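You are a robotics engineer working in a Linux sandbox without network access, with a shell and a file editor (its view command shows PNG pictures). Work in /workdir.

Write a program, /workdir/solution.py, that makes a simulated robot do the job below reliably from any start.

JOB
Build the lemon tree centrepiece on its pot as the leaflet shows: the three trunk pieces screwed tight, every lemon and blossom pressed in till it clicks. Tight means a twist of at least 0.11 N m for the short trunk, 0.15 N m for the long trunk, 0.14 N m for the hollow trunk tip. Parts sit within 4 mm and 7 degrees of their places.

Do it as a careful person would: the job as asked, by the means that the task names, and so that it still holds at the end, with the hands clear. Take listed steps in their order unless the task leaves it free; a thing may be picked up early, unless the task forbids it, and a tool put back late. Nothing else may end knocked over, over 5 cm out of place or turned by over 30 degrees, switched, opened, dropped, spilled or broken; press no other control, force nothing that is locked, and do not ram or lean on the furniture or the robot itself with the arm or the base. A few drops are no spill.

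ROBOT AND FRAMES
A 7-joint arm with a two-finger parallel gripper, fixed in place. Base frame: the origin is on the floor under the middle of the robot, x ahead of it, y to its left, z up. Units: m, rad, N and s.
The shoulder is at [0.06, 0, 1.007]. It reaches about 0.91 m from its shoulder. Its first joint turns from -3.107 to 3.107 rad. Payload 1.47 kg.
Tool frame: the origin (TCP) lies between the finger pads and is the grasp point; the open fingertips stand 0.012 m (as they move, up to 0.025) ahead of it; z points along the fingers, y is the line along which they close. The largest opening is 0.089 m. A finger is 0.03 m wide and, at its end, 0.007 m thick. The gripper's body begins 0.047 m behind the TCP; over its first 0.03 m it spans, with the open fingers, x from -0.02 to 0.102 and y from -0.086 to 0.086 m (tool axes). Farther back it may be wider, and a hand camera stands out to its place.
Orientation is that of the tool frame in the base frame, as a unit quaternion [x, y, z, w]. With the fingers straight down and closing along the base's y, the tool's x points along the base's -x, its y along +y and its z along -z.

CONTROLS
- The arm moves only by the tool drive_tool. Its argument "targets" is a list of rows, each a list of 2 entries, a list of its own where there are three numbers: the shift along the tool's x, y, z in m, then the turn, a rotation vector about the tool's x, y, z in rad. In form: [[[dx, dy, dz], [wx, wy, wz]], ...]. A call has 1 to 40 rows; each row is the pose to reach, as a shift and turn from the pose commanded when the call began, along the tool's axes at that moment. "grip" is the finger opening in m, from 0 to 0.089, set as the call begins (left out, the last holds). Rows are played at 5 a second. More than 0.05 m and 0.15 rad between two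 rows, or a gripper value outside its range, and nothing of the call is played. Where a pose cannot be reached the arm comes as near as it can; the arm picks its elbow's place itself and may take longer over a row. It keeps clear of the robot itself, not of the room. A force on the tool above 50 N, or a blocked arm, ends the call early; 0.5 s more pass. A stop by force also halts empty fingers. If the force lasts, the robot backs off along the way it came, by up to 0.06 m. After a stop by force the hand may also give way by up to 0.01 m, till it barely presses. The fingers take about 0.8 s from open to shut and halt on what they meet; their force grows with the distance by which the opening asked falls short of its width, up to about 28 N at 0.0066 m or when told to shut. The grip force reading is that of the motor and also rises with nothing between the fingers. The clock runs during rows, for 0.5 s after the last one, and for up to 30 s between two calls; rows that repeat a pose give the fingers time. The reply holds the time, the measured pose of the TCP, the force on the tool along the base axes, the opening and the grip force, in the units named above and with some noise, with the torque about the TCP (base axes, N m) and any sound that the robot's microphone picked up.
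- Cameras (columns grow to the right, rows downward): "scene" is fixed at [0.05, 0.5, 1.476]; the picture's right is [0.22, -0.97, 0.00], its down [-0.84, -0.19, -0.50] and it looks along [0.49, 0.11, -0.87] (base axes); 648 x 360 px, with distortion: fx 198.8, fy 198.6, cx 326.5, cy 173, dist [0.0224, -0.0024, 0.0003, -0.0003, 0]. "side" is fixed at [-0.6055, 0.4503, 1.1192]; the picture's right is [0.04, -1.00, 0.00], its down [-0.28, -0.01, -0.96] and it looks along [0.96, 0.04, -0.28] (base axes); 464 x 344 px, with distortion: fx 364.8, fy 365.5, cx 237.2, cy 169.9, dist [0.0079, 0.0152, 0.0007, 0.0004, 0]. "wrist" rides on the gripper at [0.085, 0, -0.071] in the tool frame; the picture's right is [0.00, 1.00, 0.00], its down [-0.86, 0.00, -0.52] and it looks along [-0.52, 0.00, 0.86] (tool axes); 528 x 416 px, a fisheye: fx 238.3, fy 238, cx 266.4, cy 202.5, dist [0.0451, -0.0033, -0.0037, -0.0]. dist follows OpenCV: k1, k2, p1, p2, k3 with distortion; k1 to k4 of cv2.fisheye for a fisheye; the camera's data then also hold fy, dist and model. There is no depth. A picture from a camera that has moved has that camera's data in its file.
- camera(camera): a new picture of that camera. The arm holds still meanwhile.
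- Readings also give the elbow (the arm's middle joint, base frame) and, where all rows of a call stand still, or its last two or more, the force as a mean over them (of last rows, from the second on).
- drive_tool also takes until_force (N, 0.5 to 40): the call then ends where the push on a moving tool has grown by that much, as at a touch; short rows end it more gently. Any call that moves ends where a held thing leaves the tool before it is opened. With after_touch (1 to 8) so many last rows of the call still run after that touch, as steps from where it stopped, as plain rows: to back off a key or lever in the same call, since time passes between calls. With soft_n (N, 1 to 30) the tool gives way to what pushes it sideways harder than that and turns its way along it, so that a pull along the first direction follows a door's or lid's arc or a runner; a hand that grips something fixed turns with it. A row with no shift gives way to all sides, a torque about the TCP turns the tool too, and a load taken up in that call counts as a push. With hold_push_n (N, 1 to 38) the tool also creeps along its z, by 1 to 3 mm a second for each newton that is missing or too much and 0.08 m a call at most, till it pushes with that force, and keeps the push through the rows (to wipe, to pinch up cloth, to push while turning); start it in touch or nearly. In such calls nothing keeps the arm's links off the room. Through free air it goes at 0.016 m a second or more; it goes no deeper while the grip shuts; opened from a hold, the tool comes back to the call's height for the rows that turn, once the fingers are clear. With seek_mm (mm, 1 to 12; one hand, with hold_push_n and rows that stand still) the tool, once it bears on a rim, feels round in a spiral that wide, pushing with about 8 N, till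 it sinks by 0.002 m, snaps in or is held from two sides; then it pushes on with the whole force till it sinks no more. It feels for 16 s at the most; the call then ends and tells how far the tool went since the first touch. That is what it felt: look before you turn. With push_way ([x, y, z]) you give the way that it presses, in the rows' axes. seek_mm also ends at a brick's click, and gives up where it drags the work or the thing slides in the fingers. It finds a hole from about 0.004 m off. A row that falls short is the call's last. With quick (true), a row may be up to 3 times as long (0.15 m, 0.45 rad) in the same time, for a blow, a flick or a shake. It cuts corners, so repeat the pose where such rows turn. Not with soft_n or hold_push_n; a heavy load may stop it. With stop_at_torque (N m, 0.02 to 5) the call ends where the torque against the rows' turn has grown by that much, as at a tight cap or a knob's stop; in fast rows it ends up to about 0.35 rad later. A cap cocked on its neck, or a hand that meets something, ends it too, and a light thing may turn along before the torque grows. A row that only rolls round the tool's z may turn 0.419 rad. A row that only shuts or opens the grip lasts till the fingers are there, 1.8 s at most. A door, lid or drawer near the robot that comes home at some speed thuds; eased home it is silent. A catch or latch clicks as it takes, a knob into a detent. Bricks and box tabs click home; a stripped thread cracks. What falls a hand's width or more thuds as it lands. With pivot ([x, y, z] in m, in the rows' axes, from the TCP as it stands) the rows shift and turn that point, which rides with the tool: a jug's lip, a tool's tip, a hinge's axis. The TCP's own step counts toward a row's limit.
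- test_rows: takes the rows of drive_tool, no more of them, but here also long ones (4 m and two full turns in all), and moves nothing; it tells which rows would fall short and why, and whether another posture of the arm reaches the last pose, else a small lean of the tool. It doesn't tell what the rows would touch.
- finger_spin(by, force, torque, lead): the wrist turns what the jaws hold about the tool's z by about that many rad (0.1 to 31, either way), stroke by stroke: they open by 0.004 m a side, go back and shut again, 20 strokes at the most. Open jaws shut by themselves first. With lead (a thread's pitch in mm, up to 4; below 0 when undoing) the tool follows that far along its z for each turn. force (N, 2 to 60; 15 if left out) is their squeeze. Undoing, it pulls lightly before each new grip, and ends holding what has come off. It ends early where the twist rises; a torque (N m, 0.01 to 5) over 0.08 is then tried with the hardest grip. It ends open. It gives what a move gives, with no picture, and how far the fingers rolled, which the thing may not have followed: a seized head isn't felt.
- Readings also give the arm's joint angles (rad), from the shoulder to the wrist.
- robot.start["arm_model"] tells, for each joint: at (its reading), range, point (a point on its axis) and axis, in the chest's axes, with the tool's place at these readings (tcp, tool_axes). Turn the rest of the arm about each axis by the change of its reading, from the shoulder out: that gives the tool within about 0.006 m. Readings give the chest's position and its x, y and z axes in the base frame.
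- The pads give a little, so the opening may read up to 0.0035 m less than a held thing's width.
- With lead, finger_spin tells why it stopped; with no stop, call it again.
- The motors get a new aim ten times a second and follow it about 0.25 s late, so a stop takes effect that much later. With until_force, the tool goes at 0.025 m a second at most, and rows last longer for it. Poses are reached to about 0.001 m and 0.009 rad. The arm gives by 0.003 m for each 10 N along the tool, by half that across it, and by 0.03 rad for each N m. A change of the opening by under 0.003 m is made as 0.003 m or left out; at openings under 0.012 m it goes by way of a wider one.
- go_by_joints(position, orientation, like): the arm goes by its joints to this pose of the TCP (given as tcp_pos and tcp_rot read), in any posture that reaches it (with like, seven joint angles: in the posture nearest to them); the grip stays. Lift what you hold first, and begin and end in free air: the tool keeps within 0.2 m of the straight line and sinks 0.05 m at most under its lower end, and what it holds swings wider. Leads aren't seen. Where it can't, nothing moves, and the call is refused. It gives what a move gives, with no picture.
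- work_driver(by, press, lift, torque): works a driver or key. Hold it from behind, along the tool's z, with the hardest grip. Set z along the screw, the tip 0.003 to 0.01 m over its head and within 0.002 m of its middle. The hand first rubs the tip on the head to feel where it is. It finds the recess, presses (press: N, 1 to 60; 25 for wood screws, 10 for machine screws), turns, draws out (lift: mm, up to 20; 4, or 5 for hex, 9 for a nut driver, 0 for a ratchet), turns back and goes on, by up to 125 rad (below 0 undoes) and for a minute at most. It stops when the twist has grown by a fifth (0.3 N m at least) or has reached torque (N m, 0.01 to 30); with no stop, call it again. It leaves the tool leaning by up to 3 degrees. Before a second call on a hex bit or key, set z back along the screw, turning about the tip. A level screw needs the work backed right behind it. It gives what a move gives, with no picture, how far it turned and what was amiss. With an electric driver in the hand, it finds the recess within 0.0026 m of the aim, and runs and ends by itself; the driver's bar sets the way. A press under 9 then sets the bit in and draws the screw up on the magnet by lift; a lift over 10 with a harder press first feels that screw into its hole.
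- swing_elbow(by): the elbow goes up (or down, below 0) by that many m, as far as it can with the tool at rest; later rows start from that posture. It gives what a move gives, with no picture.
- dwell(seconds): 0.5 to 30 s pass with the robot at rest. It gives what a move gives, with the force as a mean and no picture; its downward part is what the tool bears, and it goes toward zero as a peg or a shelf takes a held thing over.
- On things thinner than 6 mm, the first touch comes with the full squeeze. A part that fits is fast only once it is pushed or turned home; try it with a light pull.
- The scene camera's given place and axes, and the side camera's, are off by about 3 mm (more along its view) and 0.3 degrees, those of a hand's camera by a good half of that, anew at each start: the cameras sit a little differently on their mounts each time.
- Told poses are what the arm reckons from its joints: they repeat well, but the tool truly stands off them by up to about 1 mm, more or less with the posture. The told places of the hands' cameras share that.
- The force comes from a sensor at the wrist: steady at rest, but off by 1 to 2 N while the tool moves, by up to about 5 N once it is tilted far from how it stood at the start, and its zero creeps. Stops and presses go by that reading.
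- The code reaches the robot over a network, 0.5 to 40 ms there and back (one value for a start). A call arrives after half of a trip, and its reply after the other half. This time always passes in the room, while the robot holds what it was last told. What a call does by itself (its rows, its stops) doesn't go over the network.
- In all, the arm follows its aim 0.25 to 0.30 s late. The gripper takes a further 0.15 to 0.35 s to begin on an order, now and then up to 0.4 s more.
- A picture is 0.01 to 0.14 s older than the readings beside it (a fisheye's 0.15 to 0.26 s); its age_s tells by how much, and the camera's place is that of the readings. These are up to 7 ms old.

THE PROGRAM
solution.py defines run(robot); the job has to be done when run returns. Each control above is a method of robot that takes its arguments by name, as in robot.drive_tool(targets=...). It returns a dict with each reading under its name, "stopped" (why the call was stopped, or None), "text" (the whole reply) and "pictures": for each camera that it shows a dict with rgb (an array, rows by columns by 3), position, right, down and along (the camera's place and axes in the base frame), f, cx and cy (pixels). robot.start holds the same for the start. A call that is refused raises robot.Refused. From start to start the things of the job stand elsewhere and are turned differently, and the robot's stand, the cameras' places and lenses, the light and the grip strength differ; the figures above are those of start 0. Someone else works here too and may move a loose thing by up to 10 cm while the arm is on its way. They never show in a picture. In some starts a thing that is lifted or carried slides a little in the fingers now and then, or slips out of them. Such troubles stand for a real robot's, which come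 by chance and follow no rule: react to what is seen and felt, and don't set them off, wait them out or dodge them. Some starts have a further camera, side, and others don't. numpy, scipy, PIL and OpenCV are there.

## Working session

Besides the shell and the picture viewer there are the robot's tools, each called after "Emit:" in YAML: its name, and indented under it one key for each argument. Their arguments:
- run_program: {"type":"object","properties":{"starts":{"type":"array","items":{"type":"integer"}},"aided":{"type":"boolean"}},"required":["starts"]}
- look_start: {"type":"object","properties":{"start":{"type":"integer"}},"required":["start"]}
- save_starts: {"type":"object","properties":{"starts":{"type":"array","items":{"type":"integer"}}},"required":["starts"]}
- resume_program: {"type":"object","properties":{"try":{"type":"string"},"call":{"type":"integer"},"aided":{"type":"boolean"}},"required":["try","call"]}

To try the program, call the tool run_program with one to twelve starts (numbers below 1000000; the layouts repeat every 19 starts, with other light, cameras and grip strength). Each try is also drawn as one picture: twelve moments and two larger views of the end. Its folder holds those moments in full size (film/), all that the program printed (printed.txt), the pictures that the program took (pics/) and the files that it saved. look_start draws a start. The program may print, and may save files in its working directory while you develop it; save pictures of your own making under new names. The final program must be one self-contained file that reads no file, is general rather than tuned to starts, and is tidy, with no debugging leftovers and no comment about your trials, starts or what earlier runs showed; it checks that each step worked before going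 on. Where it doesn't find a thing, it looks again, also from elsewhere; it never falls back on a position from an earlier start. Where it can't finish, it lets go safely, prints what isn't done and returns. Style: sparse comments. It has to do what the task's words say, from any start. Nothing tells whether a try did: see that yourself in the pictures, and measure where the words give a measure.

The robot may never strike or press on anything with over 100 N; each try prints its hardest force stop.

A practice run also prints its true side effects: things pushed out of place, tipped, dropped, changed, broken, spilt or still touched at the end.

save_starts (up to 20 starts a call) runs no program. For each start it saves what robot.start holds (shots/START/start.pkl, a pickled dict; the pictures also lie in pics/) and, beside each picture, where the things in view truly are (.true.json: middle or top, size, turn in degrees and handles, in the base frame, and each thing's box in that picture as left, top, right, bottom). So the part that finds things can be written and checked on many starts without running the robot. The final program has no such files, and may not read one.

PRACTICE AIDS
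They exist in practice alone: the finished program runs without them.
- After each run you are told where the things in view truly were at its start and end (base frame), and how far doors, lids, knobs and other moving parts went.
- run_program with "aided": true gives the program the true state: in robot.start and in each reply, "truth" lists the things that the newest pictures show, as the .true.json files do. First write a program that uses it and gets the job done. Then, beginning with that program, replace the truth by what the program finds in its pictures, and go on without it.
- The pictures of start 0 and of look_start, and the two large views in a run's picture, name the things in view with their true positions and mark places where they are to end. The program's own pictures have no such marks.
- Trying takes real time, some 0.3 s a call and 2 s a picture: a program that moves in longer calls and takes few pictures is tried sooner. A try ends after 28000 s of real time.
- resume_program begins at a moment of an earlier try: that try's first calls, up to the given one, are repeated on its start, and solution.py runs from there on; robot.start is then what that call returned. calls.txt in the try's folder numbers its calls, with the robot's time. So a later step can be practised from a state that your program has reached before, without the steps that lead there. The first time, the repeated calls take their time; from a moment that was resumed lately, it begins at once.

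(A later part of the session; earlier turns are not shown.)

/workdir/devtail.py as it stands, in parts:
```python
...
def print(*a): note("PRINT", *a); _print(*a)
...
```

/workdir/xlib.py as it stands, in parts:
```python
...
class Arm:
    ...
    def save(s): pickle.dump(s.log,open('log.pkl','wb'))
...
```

Emit:
run_program:
  starts: [115,116,117,118,119,120,121,122,123,124,125,126]

```text
start 115: the program ran to its end; ended at 2404 s after 1681 calls; force stops 0; side effects: none; picture: runs/035_start115/film.png
truly, at the start (base frame, m): large leaf wreath middle [0.763, 0.161, 0.755], turned -130.0 degrees; small leaf wreath middle [0.348, 0.61, 0.755], turned -172.0 degrees; short trunk middle [0.611, 0.444, 0.779], turned -159.0 degrees; long trunk middle [0.508, 0.116, 0.793], turned -22.0 degrees; hollow trunk tip middle [0.289, 0.385, 0.763], turned -53.0 degrees; lemon pick middle [0.059, 0.497, 0.777], turned -143.0 degrees; lemon pick middle [0.378, 0.314, 0.777], turned 121.0 degrees; lemon pick middle [0.025, 0.679, 0.777], turned 50.0 degrees; lemon pick middle [0.454, 0.19, 0.777], turned -150.0 degrees; lemon pick middle [0.18, 0.575, 0.783], turned -45.0 degrees; lemon pick middle [0.217, 0.726, 0.777], turned -137.0 degrees; lemon pick middle [0.285, 0.47, 0.783], turned -45.0 degrees; blossom pick middle [0.474, 0.048, 0.765], turned 76.0 degrees; blossom pick middle [0.565, 0.155, 0.765], turned 87.0 degrees; blossom pick middle [0.583, 0.369, 0.765], turned -21.0 degrees; blossom pick middle [0.409, 0.135, 0.765], turned 54.0 degrees
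truly, at the end (base frame, m): large leaf wreath middle [0.463, 0.406, 0.857], turned -139.0 degrees; small leaf wreath middle [0.463, 0.405, 0.947], turned -169.0 degrees; short trunk middle [0.463, 0.406, 0.849], turned -159.0 degrees; long trunk middle [0.463, 0.406, 0.925], turned -15.0 degrees; hollow trunk tip middle [0.463, 0.406, 0.985], turned -162.0 degrees; lemon pick middle [0.421, 0.453, 0.881], turned 93.0 degrees; lemon pick middle [0.504, 0.358, 0.881], turned -138.0 degrees; lemon pick middle [0.505, 0.391, 0.971], turned -59.0 degrees; lemon pick middle [0.416, 0.364, 0.881], turned 11.0 degrees; lemon pick middle [0.43, 0.376, 0.971], turned 11.0 degrees; lemon pick middle [0.455, 0.449, 0.971], turned 25.0 degrees; lemon pick middle [0.51, 0.447, 0.881], turned -63.0 degrees; blossom pick middle [0.533, 0.401, 0.87], turned -19.0 degrees; blossom pick middle [0.458, 0.336, 0.87], turned 155.0 degrees; blossom pick middle [0.467, 0.476, 0.87], turned -9.0 degrees; blossom pick middle [0.393, 0.41, 0.87], turned 124.0 degrees
Setback: the blossom is not where it was
Setback: the blossom does not go in
The lemon tree is built.

start 116: the program ran to its end; ended at 1970 s after 1358 calls; force stops 0; side effects: none; picture: runs/035_start116/film.png
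truly, at the start (base frame, m): large leaf wreath middle [0.646, -0.343, 0.755], turned 114.0 degrees; small leaf wreath middle [0.57, 0.226, 0.755], turned 80.0 degrees; short trunk middle [0.425, -0.102, 0.779], turned -2.0 degrees; long trunk middle [0.372, -0.214, 0.793], turned -76.0 degrees; hollow trunk tip middle [0.675, -0.181, 0.763], turned 100.0 degrees; lemon pick middle [0.299, 0.284, 0.777], turned 143.0 degrees; lemon pick middle [0.313, 0.1, 0.777], turned 161.0 degrees; lemon pick middle [0.394, 0.087, 0.777], turned 68.0 degrees; lemon pick middle [0.295, -0.12, 0.777], turned -56.0 degrees; lemon pick middle [0.453, 0.51, 0.777], turned 35.0 degrees; lemon pick middle [0.639, 0.063, 0.777], turned -55.0 degrees; lemon pick middle [0.37, -0.003, 0.777], turned 38.0 degrees; blossom pick middle [0.605, -0.137, 0.765], turned -2.0 degrees; blossom pick middle [0.321, -0.372, 0.765], turned -23.0 degrees; blossom pick middle [0.538, -0.18, 0.765], turned -52.0 degrees; blossom pick middle [0.487, -0.346, 0.765], turned -75.0 degrees
truly, at the end (base frame, m): large leaf wreath middle [0.514, 0.011, 0.857], turned 177.0 degrees; small leaf wreath middle [0.513, 0.011, 0.947], turned 26.0 degrees; short trunk middle [0.513, 0.011, 0.849], turned -2.0 degrees; long trunk middle [0.513, 0.011, 0.925], turned -66.0 degrees; hollow trunk tip middle [0.513, 0.011, 0.985], turned 94.0 degrees; lemon pick middle [0.469, 0.013, 0.971], turned 139.0 degrees; lemon pick middle [0.511, -0.051, 0.881], turned 69.0 degrees; lemon pick middle [0.577, 0.008, 0.881], turned -54.0 degrees; lemon pick middle [0.451, 0.015, 0.881], turned 120.0 degrees; lemon pick middle [0.532, -0.029, 0.971], turned -59.0 degrees; lemon pick middle [0.537, 0.047, 0.971], turned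 -74.0 degrees; lemon pick middle [0.517, 0.074, 0.881], turned -131.0 degrees; blossom pick middle [0.561, -0.041, 0.87], turned 40.0 degrees; blossom pick middle [0.462, -0.036, 0.87], turned -13.0 degrees; blossom pick middle [0.467, 0.063, 0.87], turned -176.0 degrees; blossom pick middle [0.566, 0.058, 0.87], turned -79.0 degrees
The lemon tree is built.

start 117: the program ran to its end; ended at 2362 s after 1615 calls; force stops 0; side effects: none; picture: runs/035_start117/film.png
truly, at the start (base frame, m): large leaf wreath middle [0.756, 0.304, 0.755], turned -119.0 degrees; small leaf wreath middle [0.273, 0.624, 0.755], turned -124.0 degrees; short trunk middle [0.516, 0.534, 0.779], turned 10.0 degrees; long trunk middle [0.456, 0.215, 0.793], turned -69.0 degrees; hollow trunk tip middle [0.428, 0.018, 0.763], turned -13.0 degrees; lemon pick middle [-0.101, 0.598, 0.777], turned 68.0 degrees; lemon pick middle [0.013, 0.553, 0.783], turned -45.0 degrees; lemon pick middle [0.066, 0.501, 0.783], turned -45.0 degrees; lemon pick middle [0.15, 0.351, 0.777], turned 147.0 degrees; lemon pick middle [0.011, 0.781, 0.777], turned -65.0 degrees; lemon pick middle [0.287, 0.339, 0.777], turned 132.0 degrees; lemon pick middle [0.234, 0.487, 0.777], turned -62.0 degrees; blossom pick middle [0.359, 0.291, 0.765], turned 22.0 degrees; blossom pick middle [0.296, 0.242, 0.765], turned -78.0 degrees; blossom pick middle [0.504, 0.392, 0.765], turned 6.0 degrees; blossom pick middle [0.543, 0.212, 0.765], turned 173.0 degrees
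truly, at the end (base frame, m): large leaf wreath middle [0.355, 0.441, 0.857], turned -48.0 degrees; small leaf wreath middle [0.356, 0.442, 0.947], turned -169.0 degrees; short trunk middle [0.356, 0.441, 0.849], turned 25.0 degrees; long trunk middle [0.356, 0.441, 0.925], turned -65.0 degrees; hollow trunk tip middle [0.356, 0.441, 0.985], turned -6.0 degrees; lemon pick middle [0.398, 0.428, 0.971], turned -117.0 degrees; lemon pick middle [0.323, 0.413, 0.971], turned 76.0 degrees; lemon pick middle [0.313, 0.488, 0.881], turned 35.0 degrees; lemon pick middle [0.308, 0.399, 0.881], turned -98.0 degrees; lemon pick middle [0.348, 0.485, 0.971], turned -85.0 degrees; lemon pick middle [0.397, 0.394, 0.881], turned -143.0 degrees; lemon pick middle [0.402, 0.483, 0.881], turned -156.0 degrees; blossom pick middle [0.285, 0.445, 0.87], turned -20.0 degrees; blossom pick middle [0.351, 0.371, 0.87], turned -76.0 degrees; blossom pick middle [0.359, 0.511, 0.87], turned 139.0 degrees; blossom pick middle [0.425, 0.437, 0.87], turned -131.0 degrees
Setback: the hand was stopped on its way
Setback: the arm was stopped on its way
Setback: the hand was stopped on its way
The lemon tree is built.

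start 118: the program ran to its end; ended at 2513 s after 1737 calls; force stops 0; side effects: none; picture: runs/035_start118/film.png
truly, at the start (base frame, m): large leaf wreath middle [0.679, -0.227, 0.755], turned 73.0 degrees; small leaf wreath middle [0.697, 0.303, 0.755], turned -163.0 degrees; short trunk middle [0.462, -0.058, 0.779], turned -40.0 degrees; long trunk middle [0.552, -0.07, 0.793], turned -117.0 degrees; hollow trunk tip middle [0.497, 0.16, 0.763], turned 47.0 degrees; lemon pick middle [0.451, 0.506, 0.783], turned -90.0 degrees; lemon pick middle [0.472, 0.611, 0.777], turned 67.0 degrees; lemon pick middle [0.722, 0.43, 0.777], turned -171.0 degrees; lemon pick middle [0.372, 0.429, 0.777], turned 65.0 degrees; lemon pick middle [0.527, 0.432, 0.783], turned -90.0 degrees; lemon pick middle [0.611, 0.503, 0.777], turned 152.0 degrees; lemon pick middle [0.745, 0.183, 0.777], turned -17.0 degrees; blossom pick middle [0.435, 0.033, 0.765], turned -72.0 degrees; blossom pick middle [0.421, -0.129, 0.765], turned 28.0 degrees; blossom pick middle [0.584, -0.002, 0.765], turned -17.0 degrees; blossom pick middle [0.659, -0.075, 0.765], turned 91.0 degrees
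truly, at the end (base frame, m): large leaf wreath middle [0.614, 0.11, 0.857], turned 81.0 degrees; small leaf wreath middle [0.614, 0.11, 0.947], turned 141.0 degrees; short trunk middle [0.614, 0.11, 0.849], turned 35.0 degrees; long trunk middle [0.614, 0.11, 0.925], turned -111.0 degrees; hollow trunk tip middle [0.614, 0.11, 0.985], turned -108.0 degrees; lemon pick middle [0.624, 0.172, 0.881], turned -83.0 degrees; lemon pick middle [0.571, 0.118, 0.971], turned 28.0 degrees; lemon pick middle [0.63, 0.069, 0.971], turned 18.0 degrees; lemon pick middle [0.551, 0.12, 0.881], turned -169.0 degrees; lemon pick middle [0.604, 0.048, 0.881], turned 126.0 degrees; lemon pick middle [0.642, 0.144, 0.971], turned -21.0 degrees; lemon pick middle [0.676, 0.1, 0.881], turned -73.0 degrees; blossom pick middle [0.558, 0.069, 0.87], turned -66.0 degrees; blossom pick middle [0.655, 0.054, 0.87], turned 140.0 degrees; blossom pick middle [0.573, 0.167, 0.87], turned -36.0 degrees; blossom pick middle [0.67, 0.152, 0.87], turned 38.0 degrees
Setback: the hand was stopped on its way
Setback: the hand was stopped on its way
The lemon tree is built.

start 119: the program ran to its end; ended at 2039 s after 1400 calls; force stops 0; side effects: none; picture: runs/035_start119/film.png
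truly, at the start (base frame, m): large leaf wreath middle [0.694, -0.235, 0.755], turned -50.0 degrees; small leaf wreath middle [0.664, 0.273, 0.755], turned 173.0 degrees; short trunk middle [0.634, 0.01, 0.779], turned 167.0 degrees; long trunk middle [0.407, -0.058, 0.793], turned -100.0 degrees; hollow trunk tip middle [0.781, 0.035, 0.763], turned 85.0 degrees; lemon pick middle [0.405, 0.177, 0.777], turned 133.0 degrees; lemon pick middle [0.397, 0.343, 0.777], turned 121.0 degrees; lemon pick middle [0.481, 0.177, 0.777], turned 81.0 degrees; lemon pick middle [0.473, 0.287, 0.783], turned -88.0 degrees; lemon pick middle [0.413, 0.524, 0.777], turned -102.0 degrees; lemon pick middle [0.475, 0.041, 0.777], turned 1.0 degrees; lemon pick middle [0.761, 0.153, 0.777], turned -58.0 degrees; blossom pick middle [0.534, -0.113, 0.765], turned -161.0 degrees; blossom pick middle [0.412, -0.323, 0.765], turned 98.0 degrees; blossom pick middle [0.731, 0.043, 0.765], turned -117.0 degrees; blossom pick middle [0.516, -0.04, 0.765], turned 133.0 degrees
truly, at the end (base frame, m): large leaf wreath middle [0.615, 0.111, 0.857], turned 1.0 degrees; small leaf wreath middle [0.614, 0.11, 0.947], turned 151.0 degrees; short trunk middle [0.614, 0.11, 0.849], turned -104.0 degrees; long trunk middle [0.614, 0.11, 0.925], turned -93.0 degrees; hollow trunk tip middle [0.614, 0.11, 0.985], turned 68.0 degrees; lemon pick middle [0.552, 0.11, 0.881], turned 178.0 degrees; lemon pick middle [0.678, 0.111, 0.881], turned -59.0 degrees; lemon pick middle [0.614, 0.174, 0.881], turned 7.0 degrees; lemon pick middle [0.57, 0.108, 0.971], turned -102.0 degrees; lemon pick middle [0.635, 0.148, 0.971], turned -41.0 degrees; lemon pick middle [0.616, 0.048, 0.881], turned 46.0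 degrees; lemon pick middle [0.637, 0.072, 0.971], turned 124.0 degrees; blossom pick middle [0.664, 0.161, 0.87], turned -160.0 degrees; blossom pick middle [0.665, 0.062, 0.87], turned -127.0 degrees; blossom pick middle [0.566, 0.06, 0.87], turned 49.0 degrees; blossom pick middle [0.565, 0.159, 0.87], turned -122.0 degrees
Setback: the large wreath is not where it was
The lemon tree is built.

start 120: the program ran to its end; ended at 1904 s after 1274 calls; force stops 0; side effects: none; picture: runs/035_start120/film.png
truly, at the start (base frame, m): large leaf wreath middle [0.626, -0.331, 0.755], turned -34.0 degrees; small leaf wreath middle [0.612, 0.293, 0.755], turned 123.0 degrees; short trunk middle [0.388, 0.008, 0.779], turned 104.0 degrees; long trunk middle [0.408, -0.105, 0.793], turned -102.0 degrees; hollow trunk tip middle [0.692, 0.028, 0.763], turned -104.0 degrees; lemon pick middle [0.644, 0.464, 0.777], turned -99.0 degrees; lemon pick middle [0.392, 0.372, 0.783], turned -91.0 degrees; lemon pick middle [0.391, 0.298, 0.783], turned -91.0 degrees; lemon pick middle [0.393, 0.08, 0.777], turned 159.0 degrees; lemon pick middle [0.342, 0.508, 0.777], turned -77.0 degrees; lemon pick middle [0.563, 0.544, 0.777], turned -41.0 degrees; lemon pick middle [0.687, 0.135, 0.777], turned 106.0 degrees; blossom pick middle [0.499, -0.156, 0.765], turned 72.0 degrees; blossom pick middle [0.591, -0.107, 0.765], turned 6.0 degrees; blossom pick middle [0.456, -0.059, 0.765], turned 87.0 degrees; blossom pick middle [0.39, -0.159, 0.765], turned 68.0 degrees
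truly, at the end (base frame, m): large leaf wreath middle [0.563, 0.061, 0.857], turned -1.0 degrees; small leaf wreath middle [0.564, 0.061, 0.947], turned 149.0 degrees; short trunk middle [0.564, 0.06, 0.849], turned -136.0 degrees; long trunk middle [0.564, 0.06, 0.925], turned 174.0 degrees; hollow trunk tip middle [0.564, 0.06, 0.985], turned -109.0 degrees; lemon pick middle [0.587, 0.099, 0.971], turned 110.0 degrees; lemon pick middle [0.564, 0.123, 0.881], turned -168.0 degrees; lemon pick middle [0.561, -0.002, 0.881], turned 162.0 degrees; lemon pick middle [0.5, 0.062, 0.881], turned -172.0 degrees; lemon pick middle [0.626, 0.059, 0.881], turned 132.0 degrees; lemon pick middle [0.586, 0.022, 0.971], turned 3.0 degrees; lemon pick middle [0.52, 0.062, 0.971], turned -166.0 degrees; blossom pick middle [0.611, 0.01, 0.87], turned 130.0 degrees; blossom pick middle [0.614, 0.109, 0.87], turned 169.0 degrees; blossom pick middle [0.515, 0.111, 0.87], turned 25.0 degrees; blossom pick middle [0.512, 0.012, 0.87], turned 52.0 degrees
The lemon tree is built.

start 121: the program ran to its end; ended at 1871 s after 1291 calls; force stops 0; side effects: none; picture: runs/035_start121/film.png
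truly, at the start (base frame, m): large leaf wreath middle [0.771, 0.11, 0.755], turned -29.0 degrees; small leaf wreath middle [0.337, 0.564, 0.755], turned -167.0 degrees; short trunk middle [0.613, 0.333, 0.779], turned 144.0 degrees; long trunk middle [0.478, 0.212, 0.793], turned -71.0 degrees; hollow trunk tip middle [0.618, 0.229, 0.763], turned 95.0 degrees; lemon pick middle [0.088, 0.732, 0.777], turned 166.0 degrees; lemon pick middle [0.084, 0.483, 0.783], turned -45.0 degrees; lemon pick middle [0.136, 0.431, 0.783], turned -45.0 degrees; lemon pick middle [0.173, 0.321, 0.777], turned -6.0 degrees; lemon pick middle [0.296, 0.328, 0.777], turned 111.0 degrees; lemon pick middle [0.19, 0.484, 0.783], turned -45.0 degrees; lemon pick middle [0.241, 0.257, 0.777], turned -108.0 degrees; blossom pick middle [0.494, 0.28, 0.765], turned 96.0 degrees; blossom pick middle [0.409, 0.198, 0.765], turned -103.0 degrees; blossom pick middle [0.464, 0.133, 0.765], turned 61.0 degrees; blossom pick middle [0.365, 0.16, 0.765], turned 98.0 degrees
truly, at the end (base frame, m): large leaf wreath middle [0.427, 0.371, 0.857], turned 50.0 degrees; small leaf wreath middle [0.426, 0.371, 0.947], turned -160.0 degrees; short trunk middle [0.427, 0.371, 0.849], turned 158.0 degrees; long trunk middle [0.427, 0.371, 0.925], turned -19.0 degrees; hollow trunk tip middle [0.427, 0.371, 0.985], turned 104.0 degrees; lemon pick middle [0.47, 0.363, 0.971], turned -55.0 degrees; lemon pick middle [0.398, 0.337, 0.971], turned -85.0 degrees; lemon pick middle [0.468, 0.419, 0.881], turned -85.0 degrees; lemon pick middle [0.38, 0.412, 0.881], turned 43.0 degrees; lemon pick middle [0.476, 0.331, 0.881], turned -80.0 degrees; lemon pick middle [0.412, 0.412, 0.971], turned -26.0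 degrees; lemon pick middle [0.387, 0.324, 0.881], turned 61.0 degrees; blossom pick middle [0.422, 0.441, 0.87], turned -20.0 degrees; blossom pick middle [0.358, 0.366, 0.87], turned -10.0 degrees; blossom pick middle [0.497, 0.377, 0.87], turned -25.0 degrees; blossom pick middle [0.433, 0.302, 0.87], turned 87.0 degrees
The lemon tree is built.

start 122: the program ran to its end; ended at 2019 s after 1341 calls; force stops 0; side effects: none; picture: runs/035_start122/film.png
truly, at the start (base frame, m): large leaf wreath middle [0.746, 0.46, 0.755], turned -110.0 degrees; small leaf wreath middle [0.36, 0.622, 0.755], turned 142.0 degrees; short trunk middle [0.503, 0.351, 0.779], turned 166.0 degrees; long trunk middle [0.47, 0.312, 0.793], turned -16.0 degrees; hollow trunk tip middle [0.35, 0.185, 0.763], turned 76.0 degrees; lemon pick middle [0.134, 0.763, 0.777], turned -17.0 degrees; lemon pick middle [0.04, 0.526, 0.777], turned 56.0 degrees; lemon pick middle [0.209, 0.641, 0.777], turned -175.0 degrees; lemon pick middle [0.296, 0.473, 0.777], turned -44.0 degrees; lemon pick middle [0.141, 0.382, 0.777], turned -101.0 degrees; lemon pick middle [0.303, 0.738, 0.777], turned 1.0 degrees; lemon pick middle [0.343, 0.324, 0.777], turned 18.0 degrees; blossom pick middle [0.687, 0.002, 0.765], turned -83.0 degrees; blossom pick middle [0.431, 0.208, 0.765], turned 25.0 degrees; blossom pick middle [0.593, -0.009, 0.765], turned 67.0 degrees; blossom pick middle [0.423, 0.132, 0.765], turned 54.0 degrees
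truly, at the end (base frame, m): large leaf wreath middle [0.426, 0.442, 0.857], turned -142.0 degrees; small leaf wreath middle [0.426, 0.442, 0.947], turned -172.0 degrees; short trunk middle [0.427, 0.442, 0.849], turned 121.0 degrees; long trunk middle [0.427, 0.442, 0.925], turned 57.0 degrees; hollow trunk tip middle [0.427, 0.442, 0.985], turned 69.0 degrees; lemon pick middle [0.467, 0.426, 0.971], turned 94.0 degrees; lemon pick middle [0.388, 0.491, 0.881], turned -76.0 degrees; lemon pick middle [0.391, 0.415, 0.971], turned -166.0 degrees; lemon pick middle [0.476, 0.48, 0.881], turned -142.0 degrees; lemon pick middle [0.377, 0.403, 0.881], turned 25.0 degrees; lemon pick middle [0.42, 0.486, 0.971], turned 25.0 degrees; lemon pick middle [0.465, 0.392, 0.881], turned 81.0 degrees; blossom pick middle [0.435, 0.511, 0.87], turned 74.0 degrees; blossom pick middle [0.357, 0.451, 0.87], turned -118.0 degrees; blossom pick middle [0.496, 0.432, 0.87], turned 13.0 degrees; blossom pick middle [0.417, 0.372, 0.87], turned 30.0 degrees
Setback: the hand was stopped on its way
The lemon tree is built.

start 123: the program ran to its end; ended at 2390 s after 1641 calls; force stops 0; side effects: none; picture: runs/035_start123/film.png
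truly, at the start (base frame, m): large leaf wreath middle [0.697, 0.461, 0.755], turned 171.0 degrees; small leaf wreath middle [0.256, 0.665, 0.755], turned 149.0 degrees; short trunk middle [0.663, 0.03, 0.779], turned 57.0 degrees; long trunk middle [0.363, 0.209, 0.793], turned -62.0 degrees; hollow trunk tip middle [0.257, 0.218, 0.763], turned 11.0 degrees; lemon pick middle [-0.086, 0.695, 0.777], turned -29.0 degrees; lemon pick middle [-0.003, 0.507, 0.777], turned 15.0 degrees; lemon pick middle [0.187, 0.319, 0.777], turned 134.0 degrees; lemon pick middle [0.074, 0.424, 0.777], turned 23.0 degrees; lemon pick middle [0.045, 0.745, 0.777], turned 34.0 degrees; lemon pick middle [0.208, 0.418, 0.777], turned -2.0 degrees; lemon pick middle [0.385, 0.608, 0.777], turned 129.0 degrees; blossom pick middle [0.241, 0.283, 0.765], turned 130.0 degrees; blossom pick middle [0.536, 0.327, 0.765], turned 57.0 degrees; blossom pick middle [0.437, 0.358, 0.765], turned -12.0 degrees; blossom pick middle [0.446, 0.274, 0.765], turned -125.0 degrees
truly, at the end (base frame, m): large leaf wreath middle [0.356, 0.442, 0.857], turned 130.0 degrees; small leaf wreath middle [0.356, 0.441, 0.947], turned -169.0 degrees; short trunk middle [0.356, 0.441, 0.849], turned 117.0 degrees; long trunk middle [0.356, 0.441, 0.925], turned -52.0 degrees; hollow trunk tip middle [0.356, 0.441, 0.985], turned 4.0 degrees; lemon pick middle [0.397, 0.427, 0.971], turned 131.0 degrees; lemon pick middle [0.404, 0.482, 0.881], turned -155.0 degrees; lemon pick middle [0.307, 0.401, 0.881], turned -171.0 degrees; lemon pick middle [0.396, 0.394, 0.881], turned 138.0 degrees; lemon pick middle [0.348, 0.484, 0.971], turned -176.0 degrees; lemon pick middle [0.315, 0.49, 0.881], turned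 -81.0 degrees; lemon pick middle [0.322, 0.412, 0.971], turned -176.0 degrees; blossom pick middle [0.35, 0.372, 0.87], turned 173.0 degrees; blossom pick middle [0.362, 0.512, 0.87], turned 22.0 degrees; blossom pick middle [0.425, 0.436, 0.87], turned 118.0 degrees; blossom pick middle [0.286, 0.448, 0.87], turned 111.0 degrees
Setback: the lemon is not where it was
Setback: the hand was stopped on its way
Setback: the hand was stopped on its way
The lemon tree is built.

start 124: the program ran to its end; ended at 2123 s after 1435 calls; force stops 0; side effects: none; picture: runs/035_start124/film.png
truly, at the start (base frame, m): large leaf wreath middle [0.73, -0.257, 0.755], turned -113.0 degrees; small leaf wreath middle [0.606, 0.357, 0.755], turned -87.0 degrees; short trunk middle [0.565, -0.229, 0.779], turned 13.0 degrees; long trunk middle [0.471, -0.159, 0.793], turned -70.0 degrees; hollow trunk tip middle [0.373, 0.03, 0.763], turned -116.0 degrees; lemon pick middle [0.324, 0.518, 0.777], turned 51.0 degrees; lemon pick middle [0.608, 0.508, 0.777], turned 134.0 degrees; lemon pick middle [0.442, 0.096, 0.777], turned 124.0 degrees; lemon pick middle [0.648, 0.252, 0.777], turned -81.0 degrees; lemon pick middle [0.514, 0.583, 0.777], turned 41.0 degrees; lemon pick middle [0.415, 0.627, 0.777], turned -176.0 degrees; lemon pick middle [0.696, 0.062, 0.777], turned 24.0 degrees; blossom pick middle [0.615, -0.071, 0.765], turned -178.0 degrees; blossom pick middle [0.506, -0.107, 0.765], turned 30.0 degrees; blossom pick middle [0.368, -0.153, 0.765], turned 163.0 degrees; blossom pick middle [0.398, -0.341, 0.765], turned -26.0 degrees
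truly, at the end (base frame, m): large leaf wreath middle [0.565, 0.11, 0.857], turned -81.0 degrees; small leaf wreath middle [0.565, 0.111, 0.947], turned -80.0 degrees; short trunk middle [0.564, 0.11, 0.849], turned 57.0 degrees; long trunk middle [0.564, 0.11, 0.925], turned -110.0 degrees; hollow trunk tip middle [0.564, 0.11, 0.985], turned -88.0 degrees; lemon pick middle [0.575, 0.048, 0.881], turned -167.0 degrees; lemon pick middle [0.58, 0.152, 0.971], turned 144.0 degrees; lemon pick middle [0.503, 0.1, 0.881], turned 118.0 degrees; lemon pick middle [0.627, 0.121, 0.881], turned -147.0 degrees; lemon pick middle [0.593, 0.077, 0.971], turned 175.0 degrees; lemon pick middle [0.521, 0.103, 0.971], turned 179.0 degrees; lemon pick middle [0.554, 0.173, 0.881], turned 107.0 degrees; blossom pick middle [0.622, 0.07, 0.87], turned -124.0 degrees; blossom pick middle [0.508, 0.151, 0.87], turned 98.0 degrees; blossom pick middle [0.524, 0.053, 0.87], turned 52.0 degrees; blossom pick middle [0.606, 0.167, 0.87], turned 179.0 degrees
Setback: the hand was stopped on its way
The lemon tree is built.

start 125: the program ran to its end; ended at 1841 s after 1230 calls; force stops 0; side effects: none; picture: runs/035_start125/film.png
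truly, at the start (base frame, m): large leaf wreath middle [0.749, -0.273, 0.755], turned -171.0 degrees; small leaf wreath middle [0.653, 0.255, 0.755], turned 177.0 degrees; short trunk middle [0.391, 0.164, 0.779], turned -86.0 degrees; long trunk middle [0.431, -0.202, 0.793], turned -107.0 degrees; hollow trunk tip middle [0.427, 0.059, 0.763], turned -172.0 degrees; lemon pick middle [0.415, 0.354, 0.777], turned 138.0 degrees; lemon pick middle [0.665, 0.391, 0.777], turned -22.0 degrees; lemon pick middle [0.416, 0.271, 0.777], turned -79.0 degrees; lemon pick middle [0.468, 0.179, 0.783], turned -87.0 degrees; lemon pick middle [0.426, 0.492, 0.777], turned -3.0 degrees; lemon pick middle [0.475, -0.014, 0.777], turned 62.0 degrees; lemon pick middle [0.643, 0.138, 0.777], turned 85.0 degrees; blossom pick middle [0.57, -0.133, 0.765], turned -17.0 degrees; blossom pick middle [0.612, -0.215, 0.765], turned -36.0 degrees; blossom pick middle [0.458, -0.095, 0.765], turned -177.0 degrees; blossom pick middle [0.407, -0.048, 0.765], turned 80.0 degrees
truly, at the end (base frame, m): large leaf wreath middle [0.615, 0.011, 0.857], turned -177.0 degrees; small leaf wreath middle [0.615, 0.01, 0.947], turned 154.0 degrees; short trunk middle [0.614, 0.01, 0.849], turned 124.0 degrees; long trunk middle [0.614, 0.01, 0.925], turned -102.0 degrees; hollow trunk tip middle [0.614, 0.01, 0.985], turned 121.0 degrees; lemon pick middle [0.678, 0.014, 0.881], turned 97.0 degrees; lemon pick middle [0.639, -0.026, 0.971], turned 11.0 degrees; lemon pick middle [0.619, -0.052, 0.881], turned 44.0 degrees; lemon pick middle [0.611, 0.073, 0.881], turned -55.0 degrees; lemon pick middle [0.635, 0.05, 0.971], turned -15.0 degrees; lemon pick middle [0.552, 0.007, 0.881],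 turned 49.0 degrees; lemon pick middle [0.571, 0.007, 0.971], turned -152.0 degrees; blossom pick middle [0.661, 0.063, 0.87], turned -150.0 degrees; blossom pick middle [0.667, -0.036, 0.87], turned -153.0 degrees; blossom pick middle [0.562, 0.057, 0.87], turned -68.0 degrees; blossom pick middle [0.568, -0.042, 0.87], turned 83.0 degrees
The lemon tree is built.

start 126: the program ran to its end; ended at 1783 s after 1210 calls; force stops 0; side effects: none; picture: runs/035_start126/film.png
truly, at the start (base frame, m): large leaf wreath middle [0.702, -0.085, 0.755], turned -96.0 degrees; small leaf wreath middle [0.615, 0.382, 0.755], turned -31.0 degrees; short trunk middle [0.51, -0.217, 0.779], turned 165.0 degrees; long trunk middle [0.44, 0.078, 0.793], turned -91.0 degrees; hollow trunk tip middle [0.39, 0.04, 0.763], turned -57.0 degrees; lemon pick middle [0.642, 0.532, 0.777], turned 98.0 degrees; lemon pick middle [0.418, 0.161, 0.777], turned -79.0 degrees; lemon pick middle [0.424, 0.241, 0.777], turned 66.0 degrees; lemon pick middle [0.401, 0.334, 0.783], turned -90.0 degrees; lemon pick middle [0.367, 0.644, 0.777], turned -130.0 degrees; lemon pick middle [0.566, 0.518, 0.777], turned -176.0 degrees; lemon pick middle [0.477, 0.334, 0.783], turned -90.0 degrees; blossom pick middle [0.694, -0.232, 0.765], turned 61.0 degrees; blossom pick middle [0.386, -0.287, 0.765], turned 5.0 degrees; blossom pick middle [0.375, -0.015, 0.765], turned -102.0 degrees; blossom pick middle [0.347, 0.201, 0.765], turned -37.0 degrees
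truly, at the end (base frame, m): large leaf wreath middle [0.565, 0.161, 0.857], turned -95.0 degrees; small leaf wreath middle [0.564, 0.16, 0.947], turned -95.0 degrees; short trunk middle [0.564, 0.16, 0.849], turned -150.0 degrees; long trunk middle [0.564, 0.16, 0.925], turned 21.0 degrees; hollow trunk tip middle [0.564, 0.16, 0.985], turned -46.0 degrees; lemon pick middle [0.589, 0.196, 0.971], turned 123.0 degrees; lemon pick middle [0.502, 0.165, 0.881], turned -69.0 degrees; lemon pick middle [0.559, 0.098, 0.881], turned -119.0 degrees; lemon pick middle [0.57, 0.223, 0.881], turned -80.0 degrees; lemon pick middle [0.52, 0.163, 0.971], turned -150.0 degrees; lemon pick middle [0.583, 0.12, 0.971], turned -151.0 degrees; lemon pick middle [0.627, 0.155, 0.881], turned -124.0 degrees; blossom pick middle [0.618, 0.206, 0.87], turned 101.0 degrees; blossom pick middle [0.61, 0.107, 0.87], turned 105.0 degrees; blossom pick middle [0.511, 0.115, 0.87], turned -48.0 degrees; blossom pick middle [0.519, 0.214, 0.87], turned -41.0 degrees
The lemon tree is built.
```

```bash
cd /workdir; ls runs | tail -15; ls runs/035_start115; wc -l solution.py
```

```text
032_start106
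033_start103
034_start106
035_start115
035_start116
035_start117
035_start118
035_start119
035_start120
035_start121
035_start122
035_start123
035_start124
035_start125
035_start126
calls.txt
film
film.png
pics
printed.txt
solution.py
1787 solution.py
```

```bash
cd /workdir; python3 -c "
from PIL import Image
im=Image.open('runs/035_start115/film.png'); print(im.size)
"; ls runs/035_start115/film; for s in 115 116 117 118 119 120 121 122 123 124 125 126; do echo "== $s"; cat runs/035_start$s/printed.txt | head -20; done; cmp solution.py runs/035_start115/solution.py && echo same
```

```text
(1280, 1000)
00_0s.png
01_49s.png
02_89s.png
03_148s.png
04_341s.png
05_551s.png
06_845s.png
07_1100s.png
08_1361s.png
09_1673s.png
10_1994s.png
11_2404s.png
== 115
Setback: the blossom is not where it was
Setback: the blossom does not go in
The lemon tree is built.
== 116
The lemon tree is built.
== 117
Setback: the hand was stopped on its way
Setback: the arm was stopped on its way
Setback: the hand was stopped on its way
The lemon tree is built.
== 118
Setback: the hand was stopped on its way
Setback: the hand was stopped on its way
The lemon tree is built.
== 119
Setback: the large wreath is not where it was
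The lemon tree is built.
== 120
The lemon tree is built.
== 121
The lemon tree is built.
== 122
Setback: the hand was stopped on its way
The lemon tree is built.
== 123
Setback: the lemon is not where it was
Setback: the hand was stopped on its way
Setback: the hand was stopped on its way
The lemon tree is built.
== 124
Setback: the hand was stopped on its way
The lemon tree is built.
== 125
The lemon tree is built.
== 126
The lemon tree is built.
same
```

View /workdir/runs/035_start117/film.png

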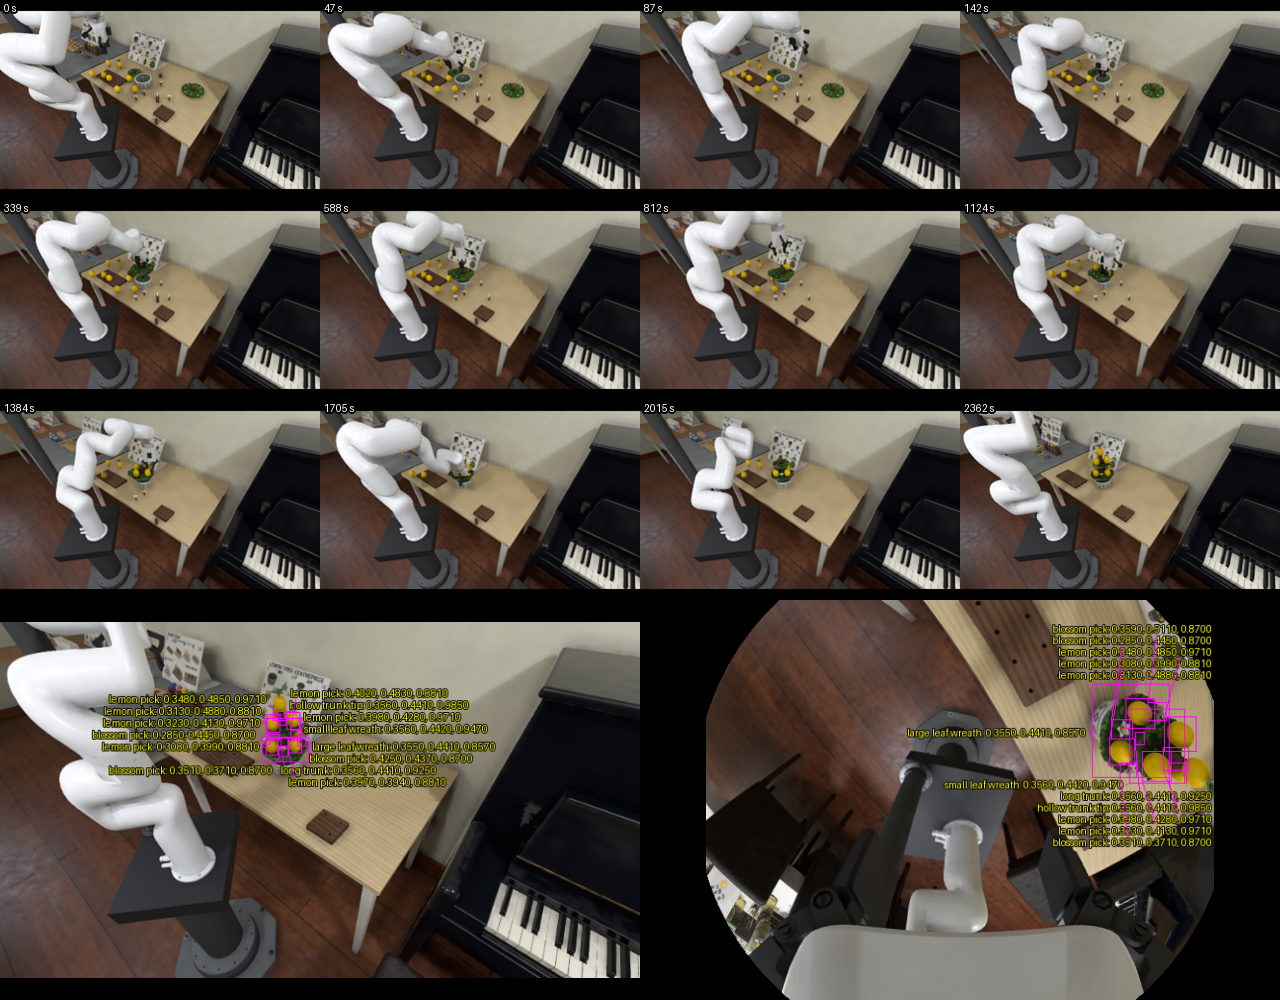

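```bash
cd /workdir; python3 - <<'E'
from PIL import Image, ImageDraw
import glob
ims=[]
for s in range(115,127):
    f=sorted(glob.glob(f'runs/035_start{s}/film/11_*.png'))[0]
    im=Image.open(f).convert('RGB'); 
    d=ImageDraw.Draw(im); d.text((5,5),str(s),fill=(255,255,0))
    ims.append(im)
w,h=ims[0].size; print(w,h)
M=Image.new('RGB',(w*3,h*4))
for i,im in enumerate(ims): M.paste(im,((i%3)*w,(i//3)*h))
M.save('v/a.png')
E
grep -n -i "stop" runs/035_start117/calls.txt | head -20; head -5 runs/035_start117/calls.txt | cut -c1-300; grep -n "stopped on its way" solution.py
```

```text
640 400
1 2.9 s go_by_joints
2 4.3 s dwell
3 4.3 s camera
4 6.6 s go_by_joints
5 7.9 s dwell
792:            raise Trouble("the arm was stopped on its way")
806:            raise Trouble("the hand was stopped on its way")
821:                raise Trouble("the hand was stopped on its way")
```

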